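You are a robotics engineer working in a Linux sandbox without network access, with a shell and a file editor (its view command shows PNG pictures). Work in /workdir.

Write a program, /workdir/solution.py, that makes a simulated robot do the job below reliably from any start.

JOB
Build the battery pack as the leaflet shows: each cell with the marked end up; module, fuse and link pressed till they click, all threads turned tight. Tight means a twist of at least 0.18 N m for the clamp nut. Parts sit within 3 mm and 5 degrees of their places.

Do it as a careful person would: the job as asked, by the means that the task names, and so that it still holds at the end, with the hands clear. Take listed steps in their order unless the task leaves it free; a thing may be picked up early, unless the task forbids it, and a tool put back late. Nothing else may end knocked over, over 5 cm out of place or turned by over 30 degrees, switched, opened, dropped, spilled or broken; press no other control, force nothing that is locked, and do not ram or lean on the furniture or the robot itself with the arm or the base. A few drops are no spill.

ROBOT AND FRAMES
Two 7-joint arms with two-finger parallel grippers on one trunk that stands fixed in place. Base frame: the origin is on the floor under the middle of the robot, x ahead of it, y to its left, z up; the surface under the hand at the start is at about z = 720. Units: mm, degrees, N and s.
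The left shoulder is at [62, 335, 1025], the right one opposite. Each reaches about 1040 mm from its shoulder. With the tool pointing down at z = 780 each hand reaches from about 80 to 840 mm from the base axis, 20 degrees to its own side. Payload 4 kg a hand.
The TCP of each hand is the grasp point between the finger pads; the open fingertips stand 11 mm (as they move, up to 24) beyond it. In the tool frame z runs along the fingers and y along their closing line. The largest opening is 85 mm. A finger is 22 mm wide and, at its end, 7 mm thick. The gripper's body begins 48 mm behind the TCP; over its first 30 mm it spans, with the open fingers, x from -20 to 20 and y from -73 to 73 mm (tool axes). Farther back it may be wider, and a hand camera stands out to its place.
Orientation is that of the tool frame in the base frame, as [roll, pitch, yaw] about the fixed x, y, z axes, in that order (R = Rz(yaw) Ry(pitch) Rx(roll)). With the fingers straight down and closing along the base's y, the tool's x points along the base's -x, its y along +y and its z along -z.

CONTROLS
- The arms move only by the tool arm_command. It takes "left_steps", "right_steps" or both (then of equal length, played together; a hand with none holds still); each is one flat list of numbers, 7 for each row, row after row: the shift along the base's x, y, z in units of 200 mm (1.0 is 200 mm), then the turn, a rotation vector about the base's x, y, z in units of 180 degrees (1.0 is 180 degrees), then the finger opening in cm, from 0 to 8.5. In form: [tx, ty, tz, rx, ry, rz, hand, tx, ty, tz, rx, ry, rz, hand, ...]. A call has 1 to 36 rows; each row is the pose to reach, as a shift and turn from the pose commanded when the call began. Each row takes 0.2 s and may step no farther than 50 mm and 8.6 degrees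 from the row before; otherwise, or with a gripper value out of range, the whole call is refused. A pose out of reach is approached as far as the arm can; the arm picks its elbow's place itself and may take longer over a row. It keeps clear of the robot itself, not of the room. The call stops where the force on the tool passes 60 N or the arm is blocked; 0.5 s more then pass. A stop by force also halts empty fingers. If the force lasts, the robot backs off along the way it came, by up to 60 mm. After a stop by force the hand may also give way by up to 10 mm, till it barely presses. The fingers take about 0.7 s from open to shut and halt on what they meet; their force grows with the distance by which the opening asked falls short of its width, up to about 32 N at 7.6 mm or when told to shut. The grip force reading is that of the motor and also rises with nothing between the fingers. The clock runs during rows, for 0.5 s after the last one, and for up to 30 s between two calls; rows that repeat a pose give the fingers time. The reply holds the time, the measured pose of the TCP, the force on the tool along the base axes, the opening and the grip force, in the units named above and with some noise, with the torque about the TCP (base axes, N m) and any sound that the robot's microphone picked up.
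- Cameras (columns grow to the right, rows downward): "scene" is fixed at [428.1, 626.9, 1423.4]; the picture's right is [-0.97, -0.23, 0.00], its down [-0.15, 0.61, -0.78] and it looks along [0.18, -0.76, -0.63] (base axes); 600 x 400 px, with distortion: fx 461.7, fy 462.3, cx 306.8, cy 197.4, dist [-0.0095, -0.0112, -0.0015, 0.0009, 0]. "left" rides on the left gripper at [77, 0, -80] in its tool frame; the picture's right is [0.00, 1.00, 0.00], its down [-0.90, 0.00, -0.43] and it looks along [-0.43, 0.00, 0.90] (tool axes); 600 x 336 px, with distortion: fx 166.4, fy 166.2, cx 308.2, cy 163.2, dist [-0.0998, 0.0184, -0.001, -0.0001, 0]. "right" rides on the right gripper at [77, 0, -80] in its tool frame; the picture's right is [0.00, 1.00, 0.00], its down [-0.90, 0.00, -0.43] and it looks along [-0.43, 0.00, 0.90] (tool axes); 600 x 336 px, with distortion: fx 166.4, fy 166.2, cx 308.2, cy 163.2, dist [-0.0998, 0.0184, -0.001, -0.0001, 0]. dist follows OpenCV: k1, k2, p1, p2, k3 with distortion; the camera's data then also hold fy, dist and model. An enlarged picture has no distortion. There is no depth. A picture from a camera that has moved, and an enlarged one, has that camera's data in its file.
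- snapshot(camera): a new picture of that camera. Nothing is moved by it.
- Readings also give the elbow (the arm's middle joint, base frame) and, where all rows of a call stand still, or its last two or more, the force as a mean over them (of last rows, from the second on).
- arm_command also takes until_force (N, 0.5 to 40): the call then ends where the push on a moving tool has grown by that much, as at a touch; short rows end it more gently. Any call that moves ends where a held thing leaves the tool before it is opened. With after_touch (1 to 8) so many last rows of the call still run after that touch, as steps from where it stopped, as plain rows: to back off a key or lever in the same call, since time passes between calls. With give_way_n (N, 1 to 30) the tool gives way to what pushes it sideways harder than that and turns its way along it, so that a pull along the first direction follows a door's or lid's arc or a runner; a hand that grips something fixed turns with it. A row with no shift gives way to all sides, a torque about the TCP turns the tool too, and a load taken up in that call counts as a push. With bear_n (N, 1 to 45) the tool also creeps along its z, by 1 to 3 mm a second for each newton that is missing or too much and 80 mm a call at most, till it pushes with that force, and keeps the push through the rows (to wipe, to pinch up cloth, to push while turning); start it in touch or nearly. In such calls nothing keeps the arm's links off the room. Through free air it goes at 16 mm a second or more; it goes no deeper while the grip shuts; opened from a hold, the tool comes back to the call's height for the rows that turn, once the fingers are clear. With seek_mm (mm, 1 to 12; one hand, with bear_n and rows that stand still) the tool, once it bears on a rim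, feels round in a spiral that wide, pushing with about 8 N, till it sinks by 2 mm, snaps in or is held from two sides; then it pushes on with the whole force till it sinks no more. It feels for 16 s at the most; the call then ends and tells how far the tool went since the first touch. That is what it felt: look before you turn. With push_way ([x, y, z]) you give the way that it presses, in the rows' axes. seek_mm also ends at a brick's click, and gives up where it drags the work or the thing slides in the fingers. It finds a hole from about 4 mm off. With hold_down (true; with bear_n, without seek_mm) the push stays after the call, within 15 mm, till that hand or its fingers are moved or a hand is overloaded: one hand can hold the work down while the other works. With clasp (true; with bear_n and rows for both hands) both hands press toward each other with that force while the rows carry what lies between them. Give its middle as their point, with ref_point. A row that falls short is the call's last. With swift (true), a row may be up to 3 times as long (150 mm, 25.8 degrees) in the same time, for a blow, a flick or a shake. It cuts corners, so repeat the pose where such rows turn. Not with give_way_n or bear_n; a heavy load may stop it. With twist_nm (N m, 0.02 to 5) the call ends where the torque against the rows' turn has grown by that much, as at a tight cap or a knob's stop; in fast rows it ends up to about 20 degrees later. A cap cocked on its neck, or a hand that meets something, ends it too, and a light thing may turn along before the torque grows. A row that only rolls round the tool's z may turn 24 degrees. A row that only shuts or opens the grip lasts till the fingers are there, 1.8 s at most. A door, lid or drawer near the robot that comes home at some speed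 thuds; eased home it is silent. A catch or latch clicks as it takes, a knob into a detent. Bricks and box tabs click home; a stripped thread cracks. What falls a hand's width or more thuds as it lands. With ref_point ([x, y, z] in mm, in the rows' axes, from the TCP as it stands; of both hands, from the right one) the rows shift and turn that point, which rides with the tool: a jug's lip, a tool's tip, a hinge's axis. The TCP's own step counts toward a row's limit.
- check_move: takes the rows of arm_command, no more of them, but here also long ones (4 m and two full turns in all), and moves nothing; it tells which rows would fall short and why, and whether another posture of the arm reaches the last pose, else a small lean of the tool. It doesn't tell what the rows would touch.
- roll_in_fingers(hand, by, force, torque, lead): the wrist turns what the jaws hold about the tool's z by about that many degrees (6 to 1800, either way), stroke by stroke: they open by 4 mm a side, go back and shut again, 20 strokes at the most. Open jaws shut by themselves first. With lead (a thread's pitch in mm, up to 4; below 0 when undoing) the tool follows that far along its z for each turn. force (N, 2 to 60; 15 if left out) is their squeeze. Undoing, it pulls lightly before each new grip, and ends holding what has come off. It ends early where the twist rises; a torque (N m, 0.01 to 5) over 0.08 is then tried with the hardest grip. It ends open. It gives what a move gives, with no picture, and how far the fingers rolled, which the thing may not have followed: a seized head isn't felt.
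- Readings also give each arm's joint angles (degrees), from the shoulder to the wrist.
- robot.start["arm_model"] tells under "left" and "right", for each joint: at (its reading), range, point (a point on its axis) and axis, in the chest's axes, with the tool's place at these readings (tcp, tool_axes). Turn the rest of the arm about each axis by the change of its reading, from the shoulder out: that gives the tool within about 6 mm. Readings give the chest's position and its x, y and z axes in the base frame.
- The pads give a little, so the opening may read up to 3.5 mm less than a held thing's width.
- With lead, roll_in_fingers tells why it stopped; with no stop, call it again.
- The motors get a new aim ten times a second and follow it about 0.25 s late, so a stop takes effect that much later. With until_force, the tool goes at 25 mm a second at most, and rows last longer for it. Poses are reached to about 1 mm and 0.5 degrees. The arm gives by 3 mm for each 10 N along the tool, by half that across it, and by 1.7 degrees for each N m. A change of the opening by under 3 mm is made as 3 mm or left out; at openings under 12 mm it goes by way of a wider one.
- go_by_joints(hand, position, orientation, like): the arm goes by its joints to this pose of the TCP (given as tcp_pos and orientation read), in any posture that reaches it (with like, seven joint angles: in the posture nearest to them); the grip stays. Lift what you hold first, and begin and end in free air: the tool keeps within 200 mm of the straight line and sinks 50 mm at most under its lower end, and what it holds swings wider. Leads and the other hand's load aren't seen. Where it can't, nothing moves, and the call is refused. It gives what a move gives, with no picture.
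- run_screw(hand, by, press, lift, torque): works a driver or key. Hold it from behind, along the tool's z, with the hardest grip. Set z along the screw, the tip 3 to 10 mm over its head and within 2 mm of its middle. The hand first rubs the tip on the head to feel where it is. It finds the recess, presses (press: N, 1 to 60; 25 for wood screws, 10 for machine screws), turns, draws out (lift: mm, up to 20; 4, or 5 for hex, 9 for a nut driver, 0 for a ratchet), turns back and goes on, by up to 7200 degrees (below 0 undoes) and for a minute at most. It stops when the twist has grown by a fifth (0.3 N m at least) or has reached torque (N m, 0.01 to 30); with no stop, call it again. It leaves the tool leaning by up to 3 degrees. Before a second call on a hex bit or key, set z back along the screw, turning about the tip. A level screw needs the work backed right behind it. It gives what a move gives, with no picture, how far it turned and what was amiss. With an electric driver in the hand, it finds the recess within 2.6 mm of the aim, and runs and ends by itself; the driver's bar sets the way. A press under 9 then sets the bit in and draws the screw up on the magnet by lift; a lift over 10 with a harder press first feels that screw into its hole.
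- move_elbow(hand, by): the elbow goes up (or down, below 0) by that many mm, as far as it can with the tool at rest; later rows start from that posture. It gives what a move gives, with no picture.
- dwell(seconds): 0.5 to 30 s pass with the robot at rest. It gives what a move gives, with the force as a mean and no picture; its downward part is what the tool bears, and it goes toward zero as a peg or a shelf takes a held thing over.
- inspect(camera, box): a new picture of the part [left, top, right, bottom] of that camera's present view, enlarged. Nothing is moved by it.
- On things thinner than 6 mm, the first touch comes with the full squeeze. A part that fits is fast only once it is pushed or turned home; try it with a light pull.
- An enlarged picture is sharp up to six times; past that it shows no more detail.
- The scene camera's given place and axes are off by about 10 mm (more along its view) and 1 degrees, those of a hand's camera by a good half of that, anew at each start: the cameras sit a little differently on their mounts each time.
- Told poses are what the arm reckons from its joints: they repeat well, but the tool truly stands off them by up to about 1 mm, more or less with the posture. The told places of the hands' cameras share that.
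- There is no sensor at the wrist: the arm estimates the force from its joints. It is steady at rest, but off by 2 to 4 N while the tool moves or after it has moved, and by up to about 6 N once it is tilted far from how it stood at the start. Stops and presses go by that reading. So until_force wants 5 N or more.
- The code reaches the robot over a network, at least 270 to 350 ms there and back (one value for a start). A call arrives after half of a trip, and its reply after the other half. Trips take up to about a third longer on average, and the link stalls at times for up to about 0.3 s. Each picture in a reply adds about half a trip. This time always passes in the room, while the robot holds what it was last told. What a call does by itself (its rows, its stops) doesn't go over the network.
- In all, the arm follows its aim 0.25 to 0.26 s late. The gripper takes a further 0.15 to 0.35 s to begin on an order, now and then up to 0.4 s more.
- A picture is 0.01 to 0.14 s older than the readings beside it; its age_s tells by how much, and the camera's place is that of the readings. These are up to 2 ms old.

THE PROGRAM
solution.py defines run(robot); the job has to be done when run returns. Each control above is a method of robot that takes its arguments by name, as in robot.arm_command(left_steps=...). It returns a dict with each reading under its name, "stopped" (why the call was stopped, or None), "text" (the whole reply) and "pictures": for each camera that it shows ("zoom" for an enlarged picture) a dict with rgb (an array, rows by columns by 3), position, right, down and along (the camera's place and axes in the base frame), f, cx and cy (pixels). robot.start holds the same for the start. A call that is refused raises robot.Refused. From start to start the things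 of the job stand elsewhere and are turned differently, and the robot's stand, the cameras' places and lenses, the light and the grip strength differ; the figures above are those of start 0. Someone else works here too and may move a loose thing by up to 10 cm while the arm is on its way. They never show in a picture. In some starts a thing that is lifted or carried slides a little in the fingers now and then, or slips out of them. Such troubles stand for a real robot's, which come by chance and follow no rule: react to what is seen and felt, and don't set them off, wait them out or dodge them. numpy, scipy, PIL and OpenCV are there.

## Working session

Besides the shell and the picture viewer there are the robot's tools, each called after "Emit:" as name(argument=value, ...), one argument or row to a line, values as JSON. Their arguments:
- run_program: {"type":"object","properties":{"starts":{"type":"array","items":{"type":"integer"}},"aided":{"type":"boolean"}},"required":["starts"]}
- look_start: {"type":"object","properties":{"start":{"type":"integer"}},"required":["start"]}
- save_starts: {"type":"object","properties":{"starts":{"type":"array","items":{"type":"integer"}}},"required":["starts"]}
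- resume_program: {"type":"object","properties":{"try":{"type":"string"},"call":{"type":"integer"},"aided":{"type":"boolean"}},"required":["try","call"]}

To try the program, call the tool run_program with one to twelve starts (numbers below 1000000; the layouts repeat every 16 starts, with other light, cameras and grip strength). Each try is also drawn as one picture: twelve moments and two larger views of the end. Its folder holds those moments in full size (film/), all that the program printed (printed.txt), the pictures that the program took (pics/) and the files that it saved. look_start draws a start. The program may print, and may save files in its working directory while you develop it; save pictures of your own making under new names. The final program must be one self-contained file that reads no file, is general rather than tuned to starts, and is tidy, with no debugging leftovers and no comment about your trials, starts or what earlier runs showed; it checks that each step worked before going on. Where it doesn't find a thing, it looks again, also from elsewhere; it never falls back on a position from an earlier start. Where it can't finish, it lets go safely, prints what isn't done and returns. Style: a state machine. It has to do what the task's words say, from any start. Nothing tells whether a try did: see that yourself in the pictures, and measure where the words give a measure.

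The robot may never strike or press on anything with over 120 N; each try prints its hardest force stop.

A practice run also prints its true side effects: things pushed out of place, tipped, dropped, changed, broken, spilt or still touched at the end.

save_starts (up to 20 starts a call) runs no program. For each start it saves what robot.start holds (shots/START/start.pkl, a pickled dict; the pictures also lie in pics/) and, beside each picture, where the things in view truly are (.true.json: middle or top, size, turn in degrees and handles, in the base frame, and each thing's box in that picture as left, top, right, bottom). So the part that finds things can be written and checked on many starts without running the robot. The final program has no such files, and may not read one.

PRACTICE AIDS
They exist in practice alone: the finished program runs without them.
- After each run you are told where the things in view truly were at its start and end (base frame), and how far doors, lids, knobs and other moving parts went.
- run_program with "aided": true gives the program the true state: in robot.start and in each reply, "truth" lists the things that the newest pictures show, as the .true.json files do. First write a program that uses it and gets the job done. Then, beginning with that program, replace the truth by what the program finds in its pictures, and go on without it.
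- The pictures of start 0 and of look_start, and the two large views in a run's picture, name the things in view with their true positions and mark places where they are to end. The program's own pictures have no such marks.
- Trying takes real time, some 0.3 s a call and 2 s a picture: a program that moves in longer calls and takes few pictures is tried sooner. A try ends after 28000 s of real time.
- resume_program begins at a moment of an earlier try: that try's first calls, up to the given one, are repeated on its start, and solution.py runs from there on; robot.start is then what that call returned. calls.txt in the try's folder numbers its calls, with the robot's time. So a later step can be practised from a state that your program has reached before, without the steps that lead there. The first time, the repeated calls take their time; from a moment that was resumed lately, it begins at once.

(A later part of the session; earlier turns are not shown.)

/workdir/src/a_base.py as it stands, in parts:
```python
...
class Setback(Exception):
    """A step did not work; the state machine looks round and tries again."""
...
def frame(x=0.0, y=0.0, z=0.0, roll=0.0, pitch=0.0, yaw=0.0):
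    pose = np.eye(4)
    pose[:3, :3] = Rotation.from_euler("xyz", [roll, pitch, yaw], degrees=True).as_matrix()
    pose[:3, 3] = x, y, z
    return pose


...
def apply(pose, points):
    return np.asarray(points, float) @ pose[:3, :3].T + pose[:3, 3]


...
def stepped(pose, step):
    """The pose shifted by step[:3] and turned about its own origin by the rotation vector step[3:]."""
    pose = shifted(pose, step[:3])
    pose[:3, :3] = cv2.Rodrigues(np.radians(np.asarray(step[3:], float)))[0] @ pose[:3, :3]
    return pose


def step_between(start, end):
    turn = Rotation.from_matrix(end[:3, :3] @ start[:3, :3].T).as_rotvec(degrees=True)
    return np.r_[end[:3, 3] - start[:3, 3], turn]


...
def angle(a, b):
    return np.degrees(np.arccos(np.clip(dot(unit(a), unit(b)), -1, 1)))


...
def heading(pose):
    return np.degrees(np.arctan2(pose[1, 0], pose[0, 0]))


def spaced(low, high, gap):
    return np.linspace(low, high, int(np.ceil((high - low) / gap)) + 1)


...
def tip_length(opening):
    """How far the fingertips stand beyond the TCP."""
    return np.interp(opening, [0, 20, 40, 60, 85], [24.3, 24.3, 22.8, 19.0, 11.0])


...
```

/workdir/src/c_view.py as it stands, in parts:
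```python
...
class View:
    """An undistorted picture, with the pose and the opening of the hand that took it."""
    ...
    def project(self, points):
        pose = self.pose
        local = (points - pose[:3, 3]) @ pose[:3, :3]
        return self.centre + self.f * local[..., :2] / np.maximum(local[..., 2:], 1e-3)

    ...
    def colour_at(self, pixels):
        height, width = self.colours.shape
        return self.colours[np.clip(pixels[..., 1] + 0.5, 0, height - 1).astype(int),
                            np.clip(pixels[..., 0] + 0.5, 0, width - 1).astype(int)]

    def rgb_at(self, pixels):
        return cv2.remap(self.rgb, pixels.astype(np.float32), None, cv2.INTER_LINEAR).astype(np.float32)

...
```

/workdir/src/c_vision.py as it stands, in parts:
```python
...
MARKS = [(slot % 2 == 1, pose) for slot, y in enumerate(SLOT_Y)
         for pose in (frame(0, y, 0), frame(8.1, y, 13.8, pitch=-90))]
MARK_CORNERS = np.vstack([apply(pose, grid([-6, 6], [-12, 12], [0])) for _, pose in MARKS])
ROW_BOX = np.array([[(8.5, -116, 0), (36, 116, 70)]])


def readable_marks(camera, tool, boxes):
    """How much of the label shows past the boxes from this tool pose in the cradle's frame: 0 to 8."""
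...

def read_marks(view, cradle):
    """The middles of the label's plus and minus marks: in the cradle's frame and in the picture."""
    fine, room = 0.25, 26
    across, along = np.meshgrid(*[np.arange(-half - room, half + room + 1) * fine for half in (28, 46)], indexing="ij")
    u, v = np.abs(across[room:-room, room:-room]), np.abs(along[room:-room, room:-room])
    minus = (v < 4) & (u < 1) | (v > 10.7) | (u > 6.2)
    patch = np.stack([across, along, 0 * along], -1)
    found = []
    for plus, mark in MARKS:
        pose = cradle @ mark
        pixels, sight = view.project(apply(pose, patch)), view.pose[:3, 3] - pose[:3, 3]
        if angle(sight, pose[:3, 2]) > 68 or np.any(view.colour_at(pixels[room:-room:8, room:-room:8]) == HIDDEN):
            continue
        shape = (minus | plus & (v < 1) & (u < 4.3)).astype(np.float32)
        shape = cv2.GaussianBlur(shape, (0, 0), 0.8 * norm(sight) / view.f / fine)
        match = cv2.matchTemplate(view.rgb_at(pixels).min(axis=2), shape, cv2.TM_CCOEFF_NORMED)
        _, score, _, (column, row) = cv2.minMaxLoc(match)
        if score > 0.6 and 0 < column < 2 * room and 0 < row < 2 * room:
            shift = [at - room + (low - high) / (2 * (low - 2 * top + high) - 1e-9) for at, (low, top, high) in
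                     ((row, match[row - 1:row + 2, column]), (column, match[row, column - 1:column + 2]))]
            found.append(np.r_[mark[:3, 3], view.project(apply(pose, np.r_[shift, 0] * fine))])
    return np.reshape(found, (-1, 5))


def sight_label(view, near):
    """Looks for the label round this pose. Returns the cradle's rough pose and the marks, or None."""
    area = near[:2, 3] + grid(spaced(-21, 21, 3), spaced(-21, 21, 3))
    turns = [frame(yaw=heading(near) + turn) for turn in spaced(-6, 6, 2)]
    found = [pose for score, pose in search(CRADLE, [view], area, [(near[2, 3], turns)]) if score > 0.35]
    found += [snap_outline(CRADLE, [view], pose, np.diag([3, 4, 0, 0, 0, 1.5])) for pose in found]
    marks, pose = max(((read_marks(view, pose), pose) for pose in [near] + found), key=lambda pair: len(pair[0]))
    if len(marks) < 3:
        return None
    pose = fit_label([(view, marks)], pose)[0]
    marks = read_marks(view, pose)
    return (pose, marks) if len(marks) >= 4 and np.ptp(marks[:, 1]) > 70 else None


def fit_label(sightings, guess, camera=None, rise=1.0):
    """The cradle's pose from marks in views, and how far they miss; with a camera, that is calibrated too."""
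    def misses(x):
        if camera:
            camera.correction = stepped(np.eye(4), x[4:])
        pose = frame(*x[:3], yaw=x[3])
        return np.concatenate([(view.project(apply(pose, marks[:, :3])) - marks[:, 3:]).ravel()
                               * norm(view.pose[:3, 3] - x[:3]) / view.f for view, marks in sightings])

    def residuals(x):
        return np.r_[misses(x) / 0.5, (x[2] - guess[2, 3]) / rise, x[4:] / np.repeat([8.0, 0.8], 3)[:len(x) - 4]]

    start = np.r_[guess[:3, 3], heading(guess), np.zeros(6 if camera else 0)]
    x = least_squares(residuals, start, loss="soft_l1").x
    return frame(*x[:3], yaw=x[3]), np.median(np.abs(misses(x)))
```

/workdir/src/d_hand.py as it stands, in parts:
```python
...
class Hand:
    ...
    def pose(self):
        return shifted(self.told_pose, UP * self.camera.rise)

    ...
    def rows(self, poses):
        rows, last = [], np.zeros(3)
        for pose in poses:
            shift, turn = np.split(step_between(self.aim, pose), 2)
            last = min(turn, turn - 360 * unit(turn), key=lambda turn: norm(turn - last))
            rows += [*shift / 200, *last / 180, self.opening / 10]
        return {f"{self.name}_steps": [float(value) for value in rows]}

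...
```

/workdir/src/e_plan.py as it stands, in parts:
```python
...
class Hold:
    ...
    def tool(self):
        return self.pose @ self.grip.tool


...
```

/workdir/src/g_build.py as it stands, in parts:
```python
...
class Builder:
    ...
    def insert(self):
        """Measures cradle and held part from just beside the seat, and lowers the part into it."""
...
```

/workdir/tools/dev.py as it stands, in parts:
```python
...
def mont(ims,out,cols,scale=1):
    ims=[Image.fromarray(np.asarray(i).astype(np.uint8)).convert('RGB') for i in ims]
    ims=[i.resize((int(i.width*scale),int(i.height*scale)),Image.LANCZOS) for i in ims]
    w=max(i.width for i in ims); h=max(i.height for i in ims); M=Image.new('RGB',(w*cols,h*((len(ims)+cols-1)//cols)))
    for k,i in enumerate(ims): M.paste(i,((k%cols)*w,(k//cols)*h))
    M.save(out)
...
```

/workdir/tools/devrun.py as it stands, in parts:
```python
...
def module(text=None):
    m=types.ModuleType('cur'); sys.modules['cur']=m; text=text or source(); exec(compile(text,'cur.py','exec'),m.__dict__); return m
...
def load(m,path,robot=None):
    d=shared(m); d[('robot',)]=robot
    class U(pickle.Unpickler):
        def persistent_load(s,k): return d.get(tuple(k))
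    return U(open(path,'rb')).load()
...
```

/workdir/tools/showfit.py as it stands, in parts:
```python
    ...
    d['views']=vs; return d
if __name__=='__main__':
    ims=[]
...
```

Emit:
run_program(
  starts=[336,339,342,345,348,350,351,341],
  aided=true,
)

```text
start 336: the program ran to its end; ended at 119 s after 91 calls; force stops 0; side effects: none; picture: runs/028_start336/film.png
truly, at the start (base frame, mm): pack cradle middle [727.0, -100.0, 765.0], turned -95.0 degrees; pack cell middle [618.0, 236.0, 752.0], turned 120.0 degrees; pack cell middle [771.0, 178.0, 752.0], turned -130.0 degrees; pack cell middle [546.0, 215.0, 752.0], turned -146.0 degrees; pack cell middle [715.0, 173.0, 758.0], turned -90.0 degrees; pack cell middle [613.0, 99.0, 752.0], turned 98.0 degrees; pack cell middle [715.0, 127.0, 758.0], turned -90.0 degrees; pack cell middle [588.0, 152.0, 752.0], turned -79.0 degrees; pack cell middle [772.0, 80.0, 752.0], turned 18.0 degrees; cell clamp middle [635.0, -100.0, 726.0], turned -90.0 degrees; contact strip middle [593.0, -80.0, 733.0], turned 90.0 degrees; clamp nut middle [545.0, -262.0, 727.0], turned -126.0 degrees; clamp nut middle [649.0, -423.0, 727.0], turned -107.0 degrees; guard module middle [774.0, -475.0, 729.0], turned 175.0 degrees; pack fuse middle [648.0, -316.0, 724.0], turned 73.0 degrees; arming link middle [578.0, -448.0, 726.0], turned 50.0 degrees
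truly, at the end (base frame, mm): pack cradle middle [727.0, -100.0, 765.0], turned -95.0 degrees; pack cell middle [618.0, 236.0, 752.0], turned 120.0 degrees; pack cell middle [771.0, 178.0, 752.0], turned -130.0 degrees; pack cell middle [546.0, 215.0, 752.0], turned -146.0 degrees; pack cell middle [715.0, 173.0, 758.0], turned -90.0 degrees; pack cell middle [613.0, 99.0, 752.0], turned 98.0 degrees; pack cell middle [715.0, 127.0, 758.0], turned -90.0 degrees; pack cell middle [588.0, 152.0, 752.0], turned -79.0 degrees; pack cell middle [772.0, 80.0, 752.0], turned 18.0 degrees; cell clamp middle [635.0, -100.0, 726.0], turned -90.0 degrees; contact strip middle [593.0, -80.0, 733.0], turned 90.0 degrees; clamp nut middle [545.0, -262.0, 727.0], turned -126.0 degrees; clamp nut middle [649.0, -423.0, 727.0], turned -107.0 degrees; guard module middle [774.0, -475.0, 729.0], turned 175.0 degrees; pack fuse middle [648.0, -316.0, 724.0], turned 73.0 degrees; arming link middle [578.0, -448.0, 726.0], turned 50.0 degrees

start 339: the program ran to its end; ended at 125 s after 91 calls; force stops 0; side effects: none; picture: runs/028_start339/film.png
truly, at the start (base frame, mm): pack cradle middle [667.0, -119.0, 765.0], turned -94.0 degrees; pack cell middle [515.0, 191.0, 752.0], turned 98.0 degrees; pack cell middle [720.0, 233.0, 752.0], turned 165.0 degrees; pack cell middle [615.0, 173.0, 758.0], turned -90.0 degrees; pack cell middle [665.0, 173.0, 758.0], turned -90.0 degrees; pack cell middle [560.0, 204.0, 752.0], turned -67.0 degrees; pack cell middle [665.0, 127.0, 758.0], turned -90.0 degrees; pack cell middle [599.0, 39.0, 752.0], turned 169.0 degrees; pack cell middle [729.0, 66.0, 752.0], turned -22.0 degrees; cell clamp middle [585.0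, -100.0, 726.0], turned -90.0 degrees; contact strip middle [514.0, -54.0, 738.0], turned 77.0 degrees; clamp nut middle [538.0, -366.0, 727.0], turned 120.0 degrees; clamp nut middle [732.0, -376.0, 727.0], turned 13.0 degrees; guard module middle [517.0, -296.0, 729.0], turned -166.0 degrees; pack fuse middle [580.0, -299.0, 724.0], turned 38.0 degrees; arming link middle [715.0, -488.0, 726.0], turned 43.0 degrees
truly, at the end (base frame, mm): pack cradle middle [667.0, -119.0, 765.0], turned -94.0 degrees; pack cell middle [515.0, 191.0, 752.0], turned 98.0 degrees; pack cell middle [720.0, 233.0, 752.0], turned 165.0 degrees; pack cell middle [615.0, 173.0, 758.0], turned -90.0 degrees; pack cell middle [665.0, 173.0, 758.0], turned -90.0 degrees; pack cell middle [560.0, 204.0, 752.0], turned -67.0 degrees; pack cell middle [665.0, 127.0, 758.0], turned -90.0 degrees; pack cell middle [599.0, 39.0, 752.0], turned 169.0 degrees; pack cell middle [729.0, 66.0, 752.0], turned -22.0 degrees; cell clamp middle [585.0, -100.0, 726.0], turned -90.0 degrees; contact strip middle [514.0, -54.0, 738.0], turned 77.0 degrees; clamp nut middle [538.0, -366.0, 727.0], turned 120.0 degrees; clamp nut middle [732.0, -376.0, 727.0], turned 13.0 degrees; guard module middle [517.0, -296.0, 729.0], turned -166.0 degrees; pack fuse middle [580.0, -299.0, 724.0], turned 38.0 degrees; arming link middle [715.0, -488.0, 726.0], turned 43.0 degrees

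start 342: the program ran to its end; ended at 135 s after 91 calls; force stops 0; side effects: none; picture: runs/028_start342/film.png
truly, at the start (base frame, mm): pack cradle middle [731.0, 85.0, 765.0], turned -89.0 degrees; pack cell middle [559.0, 329.0, 752.0], turned -148.0 degrees; pack cell middle [776.0, 438.0, 752.0], turned -122.0 degrees; pack cell middle [581.0, 419.0, 752.0], turned -151.0 degrees; pack cell middle [711.0, 353.0, 758.0], turned -91.0 degrees; pack cell middle [602.0, 317.0, 752.0], turned 117.0 degrees; pack cell middle [710.0, 307.0, 758.0], turned -91.0 degrees; pack cell middle [547.0, 258.0, 752.0], turned 81.0 degrees; pack cell middle [778.0, 244.0, 752.0], turned -109.0 degrees; cell clamp middle [635.0, 100.0, 726.0], turned -90.0 degrees; contact strip middle [569.0, 113.0, 734.0], turned -116.0 degrees; clamp nut middle [759.0, -270.0, 727.0], turned 168.0 degrees; clamp nut middle [642.0, -124.0, 727.0], turned 84.0 degrees; guard module middle [616.0, -57.0, 729.0], turned 38.0 degrees; pack fuse middle [554.0, -58.0, 724.0], turned -21.0 degrees; arming link middle [594.0, -194.0, 726.0], turned 25.0 degrees
truly, at the end (base frame, mm): pack cradle middle [731.0, 85.0, 765.0], turned -89.0 degrees; pack cell middle [559.0, 329.0, 752.0], turned -148.0 degrees; pack cell middle [776.0, 438.0, 752.0], turned -122.0 degrees; pack cell middle [581.0, 419.0, 752.0], turned -151.0 degrees; pack cell middle [711.0, 353.0, 758.0], turned -91.0 degrees; pack cell middle [602.0, 317.0, 752.0], turned 117.0 degrees; pack cell middle [710.0, 307.0, 758.0], turned -91.0 degrees; pack cell middle [547.0, 258.0, 752.0], turned 81.0 degrees; pack cell middle [778.0, 244.0, 752.0], turned -109.0 degrees; cell clamp middle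 [635.0, 100.0, 726.0], turned -90.0 degrees; contact strip middle [569.0, 113.0, 734.0], turned -116.0 degrees; clamp nut middle [759.0, -270.0, 727.0], turned 168.0 degrees; clamp nut middle [642.0, -124.0, 727.0], turned 84.0 degrees; guard module middle [616.0, -57.0, 729.0], turned 38.0 degrees; pack fuse middle [554.0, -58.0, 724.0], turned -21.0 degrees; arming link middle [594.0, -194.0, 726.0], turned 25.0 degrees

start 345: the program ran to its end; ended at 126 s after 91 calls; force stops 0; side effects: none; picture: runs/028_start345/film.png
truly, at the start (base frame, mm): pack cradle middle [690.0, -20.0, 765.0], turned -95.0 degrees; pack cell middle [506.0, 336.0, 752.0], turned -53.0 degrees; pack cell middle [704.0, 365.0, 752.0], turned 160.0 degrees; pack cell middle [491.0, 243.0, 752.0], turned -175.0 degrees; pack cell middle [665.0, 273.0, 758.0], turned -90.0 degrees; pack cell middle [615.0, 227.0, 758.0], turned -90.0 degrees; pack cell middle [665.0, 227.0, 758.0], turned -90.0 degrees; pack cell middle [530.0, 180.0, 752.0], turned 128.0 degrees; pack cell middle [675.0, 143.0, 752.0], turned 54.0 degrees; cell clamp middle [597.0, 15.0, 726.0], turned -92.0 degrees; contact strip middle [501.0, -39.0, 737.0], turned -82.0 degrees; clamp nut middle [614.0, -183.0, 727.0], turned 79.0 degrees; clamp nut middle [544.0, -283.0, 727.0], turned -96.0 degrees; guard module middle [708.0, -376.0, 729.0], turned -153.0 degrees; pack fuse middle [600.0, -257.0, 724.0], turned 46.0 degrees; arming link middle [725.0, -188.0, 726.0], turned 154.0 degrees
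truly, at the end (base frame, mm): pack cradle middle [690.0, -20.0, 765.0], turned -95.0 degrees; pack cell middle [506.0, 336.0, 752.0], turned -53.0 degrees; pack cell middle [704.0, 365.0, 752.0], turned 160.0 degrees; pack cell middle [491.0, 243.0, 752.0], turned -175.0 degrees; pack cell middle [665.0, 273.0, 758.0], turned -90.0 degrees; pack cell middle [615.0, 227.0, 758.0], turned -90.0 degrees; pack cell middle [665.0, 227.0, 758.0], turned -90.0 degrees; pack cell middle [530.0, 180.0, 752.0], turned 128.0 degrees; pack cell middle [675.0, 143.0, 752.0], turned 54.0 degrees; cell clamp middle [597.0, 15.0, 726.0], turned -92.0 degrees; contact strip middle [501.0, -39.0, 737.0], turned -82.0 degrees; clamp nut middle [614.0, -183.0, 727.0], turned 79.0 degrees; clamp nut middle [544.0, -283.0, 727.0], turned -96.0 degrees; guard module middle [708.0, -376.0, 729.0], turned -153.0 degrees; pack fuse middle [600.0, -257.0, 724.0], turned 46.0 degrees; arming link middle [725.0, -188.0, 726.0], turned 154.0 degrees

start 348: the program ran to its end; ended at 123 s after 91 calls; force stops 0; side effects: none; picture: runs/028_start348/film.png
truly, at the start (base frame, mm): pack cradle middle [726.0, -61.0, 765.0], turned -89.0 degrees; pack cell middle [552.0, 284.0, 752.0], turned 100.0 degrees; pack cell middle [593.0, 262.0, 752.0], turned -165.0 degrees; pack cell middle [596.0, 221.0, 752.0], turned 178.0 degrees; pack cell middle [715.0, 223.0, 758.0], turned -90.0 degrees; pack cell middle [620.0, 156.0, 752.0], turned 27.0 degrees; pack cell middle [715.0, 177.0, 758.0], turned -90.0 degrees; pack cell middle [591.0, 107.0, 752.0], turned 10.0 degrees; pack cell middle [773.0, 91.0, 752.0], turned -121.0 degrees; cell clamp middle [642.0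, -78.0, 726.0], turned -92.0 degrees; contact strip middle [574.0, -57.0, 738.0], turned -100.0 degrees; clamp nut middle [595.0, -362.0, 727.0], turned 153.0 degrees; clamp nut middle [586.0, -298.0, 727.0], turned 37.0 degrees; guard module middle [669.0, -312.0, 729.0], turned 9.0 degrees; pack fuse middle [748.0, -462.0, 724.0], turned -29.0 degrees; arming link middle [717.0, -401.0, 726.0], turned 136.0 degrees
truly, at the end (base frame, mm): pack cradle middle [726.0, -61.0, 765.0], turned -89.0 degrees; pack cell middle [552.0, 284.0, 752.0], turned 100.0 degrees; pack cell middle [593.0, 262.0, 752.0], turned -165.0 degrees; pack cell middle [596.0, 221.0, 752.0], turned 178.0 degrees; pack cell middle [715.0, 223.0, 758.0], turned -90.0 degrees; pack cell middle [620.0, 156.0, 752.0], turned 27.0 degrees; pack cell middle [715.0, 177.0, 758.0], turned -90.0 degrees; pack cell middle [591.0, 107.0, 752.0], turned 10.0 degrees; pack cell middle [773.0, 91.0, 752.0], turned -121.0 degrees; cell clamp middle [642.0, -78.0, 726.0], turned -92.0 degrees; contact strip middle [574.0, -57.0, 738.0], turned -100.0 degrees; clamp nut middle [595.0, -362.0, 727.0], turned 153.0 degrees; clamp nut middle [586.0, -298.0, 727.0], turned 37.0 degrees; guard module middle [669.0, -312.0, 729.0], turned 9.0 degrees; pack fuse middle [748.0, -462.0, 724.0], turned -29.0 degrees; arming link middle [717.0, -401.0, 726.0], turned 136.0 degrees

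start 350: the program ran to its end; ended at 128 s after 91 calls; force stops 0; side effects: none; picture: runs/028_start350/film.png
truly, at the start (base frame, mm): pack cradle middle [690.0, 0.0, 765.0], turned -90.0 degrees; pack cell middle [489.0, 292.0, 752.0], turned 118.0 degrees; pack cell middle [713.0, 323.0, 752.0], turned -15.0 degrees; pack cell middle [497.0, 250.0, 752.0], turned -68.0 degrees; pack cell middle [665.0, 273.0, 758.0], turned -90.0 degrees; pack cell middle [510.0, 202.0, 752.0], turned -23.0 degrees; pack cell middle [665.0, 227.0, 758.0], turned -90.0 degrees; pack cell middle [527.0, 155.0, 752.0], turned -132.0 degrees; pack cell middle [717.0, 183.0, 752.0], turned 36.0 degrees; cell clamp middle [597.0, 19.0, 726.0], turned -94.0 degrees; contact strip middle [504.0, -16.0, 738.0], turned -89.0 degrees; clamp nut middle [738.0, -162.0, 727.0], turned 2.0 degrees; clamp nut middle [700.0, -406.0, 727.0], turned 102.0 degrees; guard module middle [601.0, -265.0, 729.0], turned -34.0 degrees; pack fuse middle [723.0, -259.0, 724.0], turned -101.0 degrees; arming link middle [518.0, -172.0, 726.0], turned -44.0 degrees
truly, at the end (base frame, mm): pack cradle middle [690.0, 0.0, 765.0], turned -90.0 degrees; pack cell middle [489.0, 292.0, 752.0], turned 118.0 degrees; pack cell middle [713.0, 323.0, 752.0], turned -15.0 degrees; pack cell middle [497.0, 250.0, 752.0], turned -68.0 degrees; pack cell middle [665.0, 273.0, 758.0], turned -90.0 degrees; pack cell middle [510.0, 202.0, 752.0], turned -23.0 degrees; pack cell middle [665.0, 227.0, 758.0], turned -90.0 degrees; pack cell middle [527.0, 155.0, 752.0], turned -132.0 degrees; pack cell middle [717.0, 183.0, 752.0], turned 36.0 degrees; cell clamp middle [597.0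, 19.0, 726.0], turned -94.0 degrees; contact strip middle [504.0, -16.0, 738.0], turned -89.0 degrees; clamp nut middle [738.0, -162.0, 727.0], turned 2.0 degrees; clamp nut middle [700.0, -406.0, 727.0], turned 102.0 degrees; guard module middle [601.0, -265.0, 729.0], turned -34.0 degrees; pack fuse middle [723.0, -259.0, 724.0], turned -101.0 degrees; arming link middle [518.0, -172.0, 726.0], turned -44.0 degrees

start 351: the program ran to its end; ended at 122 s after 91 calls; force stops 0; side effects: none; picture: runs/028_start351/film.png
truly, at the start (base frame, mm): pack cradle middle [744.0, -9.0, 765.0], turned -90.0 degrees; pack cell middle [542.0, 183.0, 752.0], turned -97.0 degrees; pack cell middle [775.0, 256.0, 752.0], turned 140.0 degrees; pack cell middle [659.0, 295.0, 758.0], turned -94.0 degrees; pack cell middle [709.0, 292.0, 758.0], turned -94.0 degrees; pack cell middle [538.0, 272.0, 752.0], turned -139.0 degrees; pack cell middle [706.0, 246.0, 758.0], turned -94.0 degrees; pack cell middle [596.0, 239.0, 752.0], turned -137.0 degrees; pack cell middle [697.0, 149.0, 752.0], turned 131.0 degrees; cell clamp middle [635.0, 0.0, 726.0], turned -90.0 degrees; contact strip middle [603.0, -75.0, 736.0], turned 112.0 degrees; clamp nut middle [604.0, -253.0, 727.0], turned -99.0 degrees; clamp nut middle [518.0, -108.0, 727.0], turned 8.0 degrees; guard module middle [680.0, -365.0, 729.0], turned 68.0 degrees; pack fuse middle [741.0, -380.0, 724.0], turned -163.0 degrees; arming link middle [622.0, -341.0, 726.0], turned -28.0 degrees
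truly, at the end (base frame, mm): pack cradle middle [744.0, -9.0, 765.0], turned -90.0 degrees; pack cell middle [542.0, 183.0, 752.0], turned -97.0 degrees; pack cell middle [775.0, 256.0, 752.0], turned 140.0 degrees; pack cell middle [659.0, 295.0, 758.0], turned -94.0 degrees; pack cell middle [709.0, 292.0, 758.0], turned -94.0 degrees; pack cell middle [538.0, 272.0, 752.0], turned -139.0 degrees; pack cell middle [706.0, 246.0, 758.0], turned -94.0 degrees; pack cell middle [596.0, 239.0, 752.0], turned -137.0 degrees; pack cell middle [697.0, 149.0, 752.0], turned 131.0 degrees; cell clamp middle [635.0, 0.0, 726.0], turned -90.0 degrees; contact strip middle [603.0, -75.0, 736.0], turned 112.0 degrees; clamp nut middle [604.0, -253.0, 727.0], turned -99.0 degrees; clamp nut middle [518.0, -108.0, 727.0], turned 8.0 degrees; guard module middle [680.0, -365.0, 729.0], turned 68.0 degrees; pack fuse middle [741.0, -380.0, 724.0], turned -163.0 degrees; arming link middle [622.0, -341.0, 726.0], turned -28.0 degrees

start 341: the program ran to its end; ended at 123 s after 91 calls; force stops 0; side effects: none; picture: runs/028_start341/film.png
truly, at the start (base frame, mm): pack cradle middle [730.0, -120.0, 765.0], turned -92.0 degrees; pack cell middle [610.0, 246.0, 752.0], turned -156.0 degrees; pack cell middle [772.0, 192.0, 752.0], turned -142.0 degrees; pack cell middle [542.0, 169.0, 752.0], turned 173.0 degrees; pack cell middle [715.0, 173.0, 758.0], turned -90.0 degrees; pack cell middle [597.0, 120.0, 752.0], turned -107.0 degrees; pack cell middle [715.0, 127.0, 758.0], turned -90.0 degrees; pack cell middle [554.0, 113.0, 752.0], turned 100.0 degrees; pack cell middle [776.0, 41.0, 752.0], turned 161.0 degrees; cell clamp middle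 [635.0, -100.0, 726.0], turned -90.0 degrees; contact strip middle [594.0, -105.0, 738.0], turned 79.0 degrees; clamp nut middle [666.0, -376.0, 727.0], turned -127.0 degrees; clamp nut middle [511.0, -99.0, 727.0], turned -130.0 degrees; guard module middle [539.0, -393.0, 729.0], turned -80.0 degrees; pack fuse middle [596.0, -314.0, 724.0], turned 71.0 degrees; arming link middle [633.0, -261.0, 726.0], turned 109.0 degrees
truly, at the end (base frame, mm): pack cradle middle [730.0, -120.0, 765.0], turned -92.0 degrees; pack cell middle [610.0, 246.0, 752.0], turned -156.0 degrees; pack cell middle [772.0, 192.0, 752.0], turned -142.0 degrees; pack cell middle [542.0, 169.0, 752.0], turned 173.0 degrees; pack cell middle [715.0, 173.0, 758.0], turned -90.0 degrees; pack cell middle [597.0, 120.0, 752.0], turned -107.0 degrees; pack cell middle [715.0, 127.0, 758.0], turned -90.0 degrees; pack cell middle [554.0, 113.0, 752.0], turned 100.0 degrees; pack cell middle [776.0, 41.0, 752.0], turned 161.0 degrees; cell clamp middle [635.0, -100.0, 726.0], turned -90.0 degrees; contact strip middle [594.0, -105.0, 738.0], turned 79.0 degrees; clamp nut middle [666.0, -376.0, 727.0], turned -127.0 degrees; clamp nut middle [511.0, -99.0, 727.0], turned -130.0 degrees; guard module middle [539.0, -393.0, 729.0], turned -80.0 degrees; pack fuse middle [596.0, -314.0, 724.0], turned 71.0 degrees; arming link middle [633.0, -261.0, 726.0], turned 109.0 degrees
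```

```bash
cd /workdir/tools; cat > calload.py <<'E'
import sys,glob; sys.path.insert(0,'/workdir/tools')
import devrun,dev,numpy as np
m=devrun.module(); g=vars(m)
def view(x):
    v=m.View.__new__(m.View); v.__dict__.update(x); return v
def loadall():
    out=[]
    for f in sorted(glob.glob('/workdir/runs/028_*/cal.pkl')):
        d=devrun.load(m,f)
        for h in('left','right'):
            e=d[h]; out.append(dict(run=f.split('/')[-2][-3:],hand=h,labels=[view(x) for x in e['labels']],pads={k:view(x) for k,x in e.items() if isinstance(k,tuple) and k[0]!='joints'},joints=[e['joints',k] for k in range(5)],near=e['near'],cradle=e['cradle'],truth=d['truth']))
    return out
E
cat > /tmp/r.py <<'E'
from calload import *
D=loadall()
ims=[]
for e in (D[0],D[7]):
    for k in ((0,85),(0,0),(3,85),(3,0)): ims.append(e['pads'][k].rgb)
print([ (k,v.opening) for k,v in D[0]['pads'].items()])
dev.mont(ims,'/tmp/fit.png',2)
E
./py /tmp/r.py
```

```text
[((0, 85), 85.1), ((0, 40), 40.0), ((0, 0), 0.0), ((3, 85), 85.1), ((3, 40), 40.0), ((3, 0), 0.0)]
```

View /tmp/fit.png

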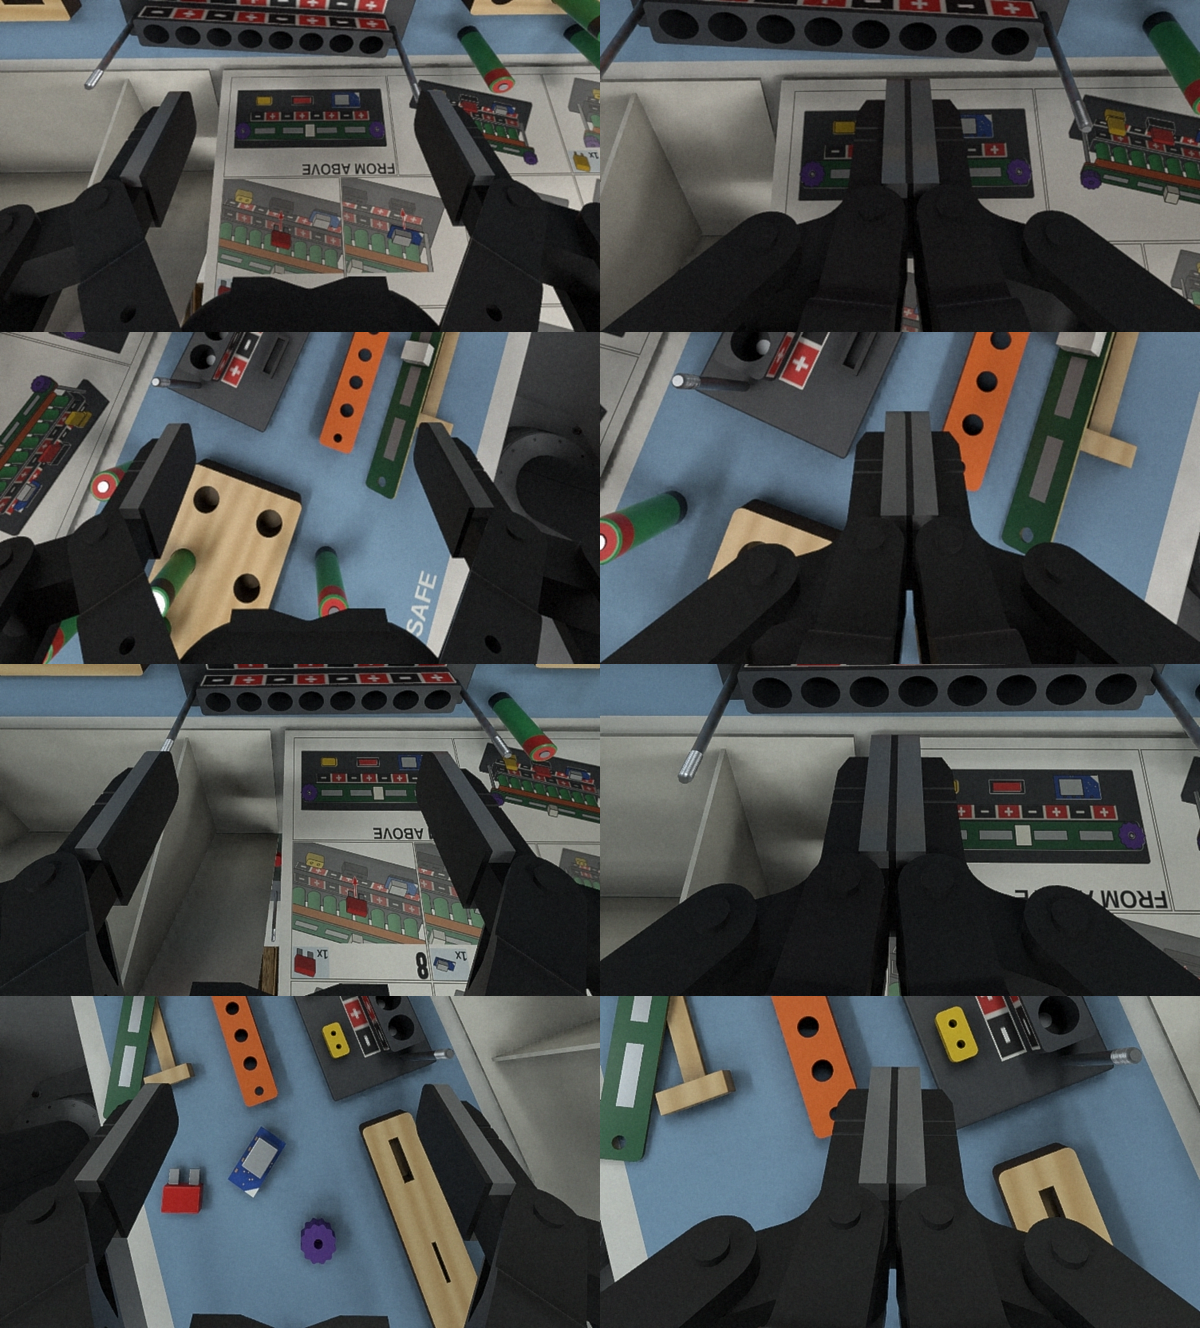

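```bash
cd /workdir/tools; cat > t_pad.py <<'E'
from calload import *
import cv2,pickle
from numpy.linalg import norm,inv
D=loadall()
def locate(view,pose,shape,fine=0.25,room=26):
    across,along=np.meshgrid(*[np.arange(-(n//2)-room,n//2+room+1)*fine for n in shape.shape],indexing='ij')
    pixels=view.project(m.apply(pose,np.stack([across,along,0*along],-1)))
    shape=cv2.GaussianBlur(shape.astype(np.float32),(0,0),0.8*norm(view.pose[:3,3]-pose[:3,3])/view.f/fine)
    im=view.rgb_at(pixels).min(axis=2)
    match=cv2.matchTemplate(np.minimum(im,255),shape,cv2.TM_CCOEFF_NORMED)
    _,score,_,(column,row)=cv2.minMaxLoc(match)
    if not(0<column<2*room and 0<row<2*room): return 0,None,None,im
    shift=[at-room+(low-high)/(2*(low-2*top+high)-1e-9) for at,(low,top,high) in ((row,match[row-1:row+2,column]),(column,match[row,column-1:column+2]))]
    return score,np.array(shift)*fine,view.project(m.apply(pose,np.r_[shift,0]*fine)),im
def pad_pose(w,side):
    # x of the pattern runs along the finger, y across it
    return m.frame(11,side*(w/2+4.2),m.tip_length(w)-37.5,pitch=-90)
u,v=np.meshgrid(np.arange(-32,33)*.25,np.arange(-19,20)*.25,indexing='ij')
shape=(u>0)&(np.abs(v)<3.2)
if __name__=='__main__':
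    ims=[]
    for e in D:
        s=e['run']+e['hand'][0]
        for w in(85,40,0):
          for k in(0,3):
            vw=e['pads'][k,w]; s+=' |'
            for side in(1,-1):
                sc,sh,px,im=locate(vw,vw.tool@pad_pose(vw.opening,side),shape)
                s+=' %.2f%s'%(sc,np.round(sh,1) if sc else '')
                if e is D[0] or e is D[5]: ims.append(np.clip(im*2,0,255))
        print(s.replace('  ',' ').replace('[ ','['))
    dev.mont(ims,'/tmp/fit.png',12,1)
E
./py t_pad.py
```

```text
336l | 0.91[1.6 3.4] 0.89[0.2 -0.8] | 0.92[1.8 3.4] 0.91[0.9 -1.1] | 0.87[1.7 1.9] 0.85[1.2 0. ] | 0.85[1.8 2. ] 0.85[1.1 -0.1] | 0.83[1.4 0.4] 0.74[0.5 1.2] | 0.00 0.84[1.5 1.3]
336r | 0.88[-0.2 0.1] 0.84[-0.2 0.1] | 0.85[-1.4 -0. ] 0.90[0.5 -0.1] | 0.83[-0.8 0.2] 0.81[0.2 -0.3] | 0.82[-0.8 -0. ] 0.87[0.3 -0.1] | 0.76[-0. -0.] 0.73[-1.1 0.6] | 0.76[-0.2 -0.1] 0.82[0.3 0.6]
339l | 0.83[-2.3 -2.4] 0.84[-1.7 -0.6] | 0.89[-1.7 -2.3] 0.89[-1.5 -0.5] | 0.79[-2.9 -1.5] 0.80[-2.1 -1.2] | 0.82[-2.1 -1.6] 0.87[-1.9 -0.6] | 0.76[-2.3 -1.9] 0.00 | 0.70[-3.3 -1.6] 0.80[-2.1 -0.9]
339r | 0.83[1. 0.5] 0.83[1. 0.3] | 0.86[1.8 0.8] 0.86[1.1 0.3] | 0.79[0.3 0.6] 0.81[1. -0.1] | 0.83[1.5 0.1] 0.85[1.1 0.2] | 0.75[0.2 0.2] 0.76[0.5 0.8] | 0.81[1.2 -0.1] 0.77[1.2 0.5]
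341l | 0.84[-3.2 -1.8] 0.85[-2.6 1.3] | 0.86[-2.7 -1.6] 0.85[-2.3 1.2] | 0.80[-4.2 -1. ] 0.81[-3.1 0.3] | 0.81[-3.3 -0.5] 0.79[-3.1 0.4] | 0.73[-3.6 -0.3] 0.73[-4.1 0.5] | 0.71[-4.2 -0.2] 0.78[-3.3 0.5]
341r | 0.87[-0.4 -0.9] 0.87[0.4 -0. ] | 0.85[-1.1 -0.8] 0.89[0.6 -0.3] | 0.82[-1.2 -0.8] 0.82[0.3 -0.4] | 0.81[-1.5 -0.6] 0.86[0.3 -0.1] | 0.74[-0.9 -0.5] 0.74[-1.  0.3] | 0.76[-0.6 -0.4] 0.81[0.2 0.2]
342l | 0.84[-2.3 -1.2] 0.82[-2.3 0.9] | 0.86[-1.9 -1. ] 0.86[-2.1 0.9] | 0.79[-3.5 -0.3] 0.81[-2.5 -0.2] | 0.82[-2.4 -0.2] 0.80[-2.9 0. ] | 0.76[-2.6 -0.6] 0.72[-2.8 -0. ] | 0.72[-2.6 -0.3] 0.79[-2.5 0.3]
342r | 0.86[-0.3 -1.5] 0.85[0.4 -0.2] | 0.85[-1.3 -1.5] 0.88[0.4 -0.4] | 0.80[-1.2 -1.1] 0.83[0.1 -0.7] | 0.82[-1.4 -1.1] 0.86[0.2 -0.3] | 0.77[-1. -1.2] 0.71[-0.1 -0.6] | 0.78[-0.7 -1.2] 0.77[-0. -0.6]
345l | 0.86[-3.4 -0.7] 0.86[-2.8 0.2] | 0.88[-2.5 -0.6] 0.90[-2.6 0.2] | 0.81[-3.9 -0.7] 0.84[-2.9 0.1] | 0.84[-2.9 -0.3] 0.86[-2.9 0.4] | 0.74[-4.1 -0.4] 0.76[-3.3 0.3] | 0.74[-3.2 -0.4] 0.79[-3.  0.3]
345r | 0.86[-1.1 -0.9] 0.88[0.4 -0. ] | 0.86[0. -0.7] 0.90[0.5 0.1] | 0.81[-1.1 -0.5] 0.85[0.2 -0.2] | 0.82[-0.1 -0.3] 0.86[0.1 -0.2] | 0.73[-0.9 -0.5] 0.77[-0.1 0.2] | 0.79[-0.3 -0.7] 0.77[-0.1 -0. ]
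348l | 0.83[-1.5 1.4] 0.84[-0.7 0.4] | 0.89[-0.4 1.6] 0.87[-0.3 0.4] | 0.82[-1.9 1. ] 0.82[-0.5 0.3] | 0.84[-0.4 1.4] 0.82[-0.4 0.9] | 0.79[-1.5 0.5] 0.74[-0.6 1.1] | 0.00 0.80[-0.5 1.4]
348r | 0.88[0.5 1. ] 0.89[1.5 -0.1] | 0.87[-0.2 0.8] 0.93[1.9 -0. ] | 0.84[0.1 0.5] 0.86[1.6 0.3] | 0.84[0.3 0.6] 0.88[1.6 0.1] | 0.80[0.5 -0. ] 0.74[0.4 0.8] | 0.79[0.9 0.2] 0.83[1.5 1. ]
350l | 0.87[-0.6 0. ] 0.88[0.4 -1.8] | 0.90[0.6 0.1] 0.92[0.8 -1.8] | 0.83[-1.2 -0.4] 0.84[0.6 -1.5] | 0.86[0.5 -0.1] 0.88[0.7 -1.1] | 0.76[-0.7 -0.9] 0.78[0.3 -0.2] | 0.80[0.3 -1.3] 0.78[0.6 -0.6]
350r | 0.84[-0.1 0.3] 0.85[0.7 0.6] | 0.87[1.3 0.5] 0.89[0.9 0.9] | 0.80[-0.2 0.4] 0.80[0.8 0.1] | 0.85[1. 0.4] 0.85[0.7 0.3] | 0.75[-0.2 0.2] 0.76[0.7 0.9] | 0.77[0.7 0.4] 0.81[0.8 1. ]
351l | 0.84[-0.1 1.1] 0.85[-0.8 -1.8] | 0.89[0.6 1.2] 0.88[-0.2 -1.9] | 0.84[-0.5 0. ] 0.83[0.1 -1.8] | 0.87[0.7 0.1] 0.85[0.2 -1.4] | 0.80[0.1 -1.1] 0.74[0.2 -0.3] | 0.81[0.3 -1.1] 0.78[0.3 -0.5]
351r | 0.88[1.6 1.2] 0.87[0.9 -0. ] | 0.88[1.5 1.2] 0.90[1.3 -0.1] | 0.84[0.5 0.4] 0.83[1.3 -0.1] | 0.83[0.3 0.6] 0.87[1.4 -0.1] | 0.77[0.7 0.1] 0.77[0.7 0.8] | 0.82[1.2 -0.2] 0.79[1.6 0.5]
```

View /tmp/fit.png

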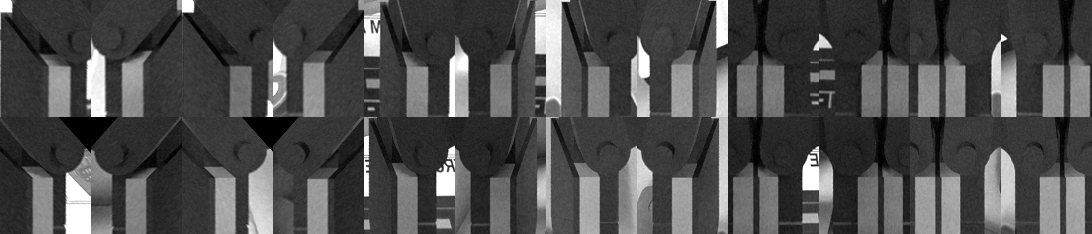

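```bash
cd /workdir; python3 - <<'E'
import re
p='src/c_vision.py'; s=open(p).read()
a=s.index('def read_marks(view, cradle):'); b=s.index('def sight_label(view, near):')
s=s[:a]+'''def summit(profile):
    """Where a profile peaks, in samples from its middle; NaN if it does so at one of its ends."""
    at = np.argmax(profile)
    if not 0 < at < len(profile) - 1:
        return np.nan
    low, top, high = profile[at - 1:at + 2]
    return at - (len(profile) - 1) / 2 + (low - high) / (2 * (low - 2 * top + high) - 1e-9)


def flat_patch(length, width):
    """Points that cover a rectangle, as rows and columns."""
    x, y = np.meshgrid(spaced(-length / 2, length / 2, FINE), spaced(-width / 2, width / 2, FINE), indexing="ij")
    return np.stack([x, y, 0 * x], -1)


def read_marks(view, cradle):
    """The middles of the label's plus and minus marks: in the cradle's frame and in the picture."""
    patch, mark_patch = flat_patch(27, 36), flat_patch(14, 23)
    u, v = np.abs(mark_patch[..., 0]), np.abs(mark_patch[..., 1])
    minus = (v < 4) & (u < 1) | (v > 10.7) | (u > 6.2)
    found = []
    for plus, mark in MARKS:
        pose = cradle @ mark
        sight, covered = view.pose[:3, 3] - pose[:3, 3], view.colour_at(view.project(apply(pose, mark_patch[::8, ::8])))
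        if angle(sight, pose[:3, 2]) > 68 or np.any(covered == HIDDEN):
            continue
        shape = (minus | plus & (v < 1) & (u < 4.3)).astype(np.float32)
        shape = cv2.GaussianBlur(shape, (0, 0), 0.8 * norm(sight) / view.f / FINE)
        match = cv2.matchTemplate(view.rgb_at(view.project(apply(pose, patch))).min(axis=2), shape, cv2.TM_CCOEFF_NORMED)
        shift = FINE * np.array([summit(match.max(axis=1)), summit(match.max(axis=0)), 0])
        if match.max() > 0.6 and np.isfinite(shift).all():
            found.append(np.r_[mark[:3, 3], view.project(apply(pose, shift))])
    return np.reshape(found, (-1, 5))


def read_fingertips(views):
    """The tips of the light stripes on the open pads: in the tool frame and in the views, which share one box."""
    stripe = (np.abs(flat_patch(1, 9)[:1, :, 1]) < 3.1).astype(np.float32)
    found = []
    for tip in FINGERTIPS:
        def colours(view, points):
            return view.rgb_at(view.project(apply(view.tool @ frame(*tip, pitch=-90), points)))

        flanks = np.mean([colours(view, flat_patch(12, 21) - (16, 0, 0)).min(axis=2) for view in views], axis=(0, 1))
        aside = FINE * summit(cv2.matchTemplate(np.minimum(flanks, 110)[None], stripe, cv2.TM_CCOEFF_NORMED)[0])
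        ends = np.array([colours(view, flat_patch(13, 3) + (0, np.nan_to_num(aside), 0)).mean(axis=1) for view in views])
        changes = norm(ends[:, 3:] - ends[:, :-3], axis=2)
        ahead = FINE * summit(np.sum(changes / (changes.max(axis=1, keepdims=True) + 10), axis=0))
        found.append(np.r_[tip, views[0].project(apply(views[0].tool, tip + (0, aside, ahead)))])
    if not np.isfinite(found).all():
        raise Setback("the fingertips could not be made out")
    return np.array(found)


'''+s[b:]
a=s.index('def fit_label(')
s=s[:a]+'''def fit_label(sightings, guess, camera=None, rise=1.0, fingertips=None):
    """The cradle's pose from marks in views, and how far they miss.

    With a camera, that is calibrated too; fingertips are a view with the tips that were read in it.
    """
    def misses(view, pose, marks):
        points = apply(pose, marks[:, :3])
        return ((view.project(points) - marks[:, 3:]) * norm(view.pose[:3, 3] - points, axis=1)[:, None] / view.f).ravel()

    def label_misses(x):
        return np.concatenate([misses(view, frame(*x[:3], yaw=x[3]), marks) for view, marks in sightings])

    def residuals(x):
        if camera:
            camera.correction = stepped(np.eye(4), x[4:])
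        tips = misses(fingertips[0], fingertips[0].tool, fingertips[1]) if fingertips else []
        return np.r_[label_misses(x) / 0.5, np.divide(tips, 0.04), (x[2] - guess[2, 3]) / rise,
                     x[4:] / np.repeat([8.0, 0.8], 3)[:len(x) - 4]]

    start = np.r_[guess[:3, 3], heading(guess), step_between(np.eye(4), camera.correction) if camera else []]
    x = least_squares(residuals, start, loss="soft_l1").x
    residuals(x)
    return frame(*x[:3], yaw=x[3]), np.median(np.abs(label_misses(x)))
'''
s=s.replace('''ROW_BOX = np.array([[(8.5, -116, 0), (36, 116, 70)]])
''','''ROW_BOX = np.array([[(8.5, -116, 0), (36, 116, 70)]])
FINGERTIPS = np.array([(11, 46.8, 11), (11, -46.8, 11)])
FINE = 0.25     # spacing of the samples in which marks are looked for
''')
open(p,'w').write(s)
E
cd tools; cat > t_pad.py <<'E'
from calload import *
from numpy.linalg import norm,inv
D=loadall(); rows=[]
for e in D:
    P=[e['pads'][k,85] for k in(0,3)]; cam=P[0].camera; s=e['run']+e['hand'][0]
    def off(tips,v):
        eye=cam.on_tool; rays=np.c_[(tips[:,3:]-v.centre)/v.f,np.ones(2)]@eye[:3,:3].T; p=eye[:3,3]+rays*((11-eye[0,3])/rays[:,:1]); return (p-tips[:,:3])[:,1:].ravel()
    c0=m.step_between(np.eye(4),cam.correction)
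    o=off(m.read_fingertips(P),P[0]); rows.append(o)
    marks=[(v,m.read_marks(v,e['cradle'])) for v in e['labels']]; pose=e['cradle']; miss0=m.fit_label(marks,pose)[1]
    for it in range(2): pose,miss=m.fit_label(marks,e['cradle'],cam,fingertips=(P[0],m.read_fingertips(P)))
    T=e['truth'][0]['centre']; c=m.step_between(np.eye(4),cam.correction)
    print(s,o,'|',*[off(m.read_fingertips([v]),v) for v in P],'miss %.2f %.2f'%(miss0,miss),'dcorr',(c-c0),'rise %.1f %.1f'%(cam.rise,cam.rise+732-pose[2,3]),'xy',m.apply(e['cradle'],(2,0,0))[:2]-T[:2],m.apply(pose,(2,0,0))[:2]-T[:2])
print(np.mean(rows[::2],0),np.mean(rows[1::2],0),np.std(rows[::2],0),np.std(rows[1::2],0))
E
./py t_pad.py | sed 's/  */ /g; s/\[ /[/g'
```

```text
336l [3.21 0.36 -0.92 -1.19] | [0.02 4.9 0.11 0.02] [0.2 -0.17 -0.14 -0.04] miss 0.27 0.34 dcorr [0.18 2.36 4.49 0.7 -0.26 0.67] rise -1.6 0.5 xy [0.81 1. ] [1.05 0.69]Traceback (most recent call last):
  File "/workdir/tools/t_pad.py", line 13, in <module>
    print(s,o,'|',*[off(m.read_fingertips([v]),v) for v in P],'miss %.2f %.2f'%(miss0,miss),'dcorr',(c-c0),'rise %.1f %.1f'%(cam.rise,cam.rise+732-pose[2,3]),'xy',m.apply(e['cradle'],(2,0,0))[:2]-T[:2],m.apply(pose,(2,0,0))[:2]-T[:2])
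                        ~~~~~~~~~~~~~~~~~^^^^^
  File "cur.py", line 700, in read_fingertips
cur.Setback: the fingertips could not be made out
```

```bash
cd /workdir/tools; python3 - <<'E'
s=open('t_pad.py').read()
s=s.replace("*[off(m.read_fingertips([v]),v) for v in P]","*[one(v) for v in P]").replace("    c0=","    def one(v):\n        try: return off(m.read_fingertips([v]),v).round(1)\n        except m.Setback: return None\n    c0=")
open('t_pad.py','w').write(s)
E
./py t_pad.py | sed 's/  */ /g; s/\[ /[/g'
```

```text
336l [3.21 0.36 -0.92 -1.19] | [0. 4.9 0.1 0. ] [0.2 -0.2 -0.1 -0. ] miss 0.27 0.34 dcorr [0.18 2.36 4.49 0.7 -0.26 0.67] rise -1.6 0.5 xy [0.81 1. ] [1.05 0.69]
336r [0.33 -2.39 -0.03 -2.6 ] | [0.1 -0.1 -0.1 -0. ] None miss 0.04 0.15 dcorr [-0.02 -1.38 2.07 -0.15 0.02 0.08] rise 0.6 1.6 xy [-0.35 0.38] [-0.18 0.42]
339l [-1.45 0.03 -0.93 -5.17] | [-1. 5.5 -0.1 0.1] [-1. 0. -0. 0.] miss 0.05 0.42 dcorr [1.87 -3.57 4.17 -0.54 -0.54 0.02] rise -1.1 0.9 xy [1.39 -0.96] [1.73 -0.83]
339r [0.3 -1.19 0.87 -2.11] | [0.1 0. -0.7 -0.1] [-0. -0.1 0.1 0.2] miss 0.08 0.13 dcorr [-0.07 -1.05 1.16 -0.14 -0.05 0.35] rise 0.9 1.6 xy [0.67 -0.06] [0.74 -0.15]Traceback (most recent call last):
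  File "/workdir/tools/t_pad.py", line 12, in <module>
    o=off(m.read_fingertips(P),P[0]); rows.append(o)
          ~~~~~~~~~~~~~~~~~^^^
  File "cur.py", line 700, in read_fingertips
cur.Setback: the fingertips could not be made out
```

```bash
cd /workdir/tools; cat > /tmp/r.py <<'E'
from calload import *
import cv2
D=loadall(); ims=[]
for e in D[:6]:
    for k in(0,3):
        v=e['pads'][k,85]
        for tip in m.FINGERTIPS:
            im=np.clip(v.rgb_at(v.project(m.apply(v.tool@m.frame(*tip,pitch=-90),m.flat_patch(40,22)-(8,0,0))))*1.5,0,255).copy()
            im[112,::4]=255; im[::4,44]=255
            ims.append(im)
dev.mont(ims,'/tmp/fit.png',12,1.2)
E
./py /tmp/r.py
```

```text
(no output)
```

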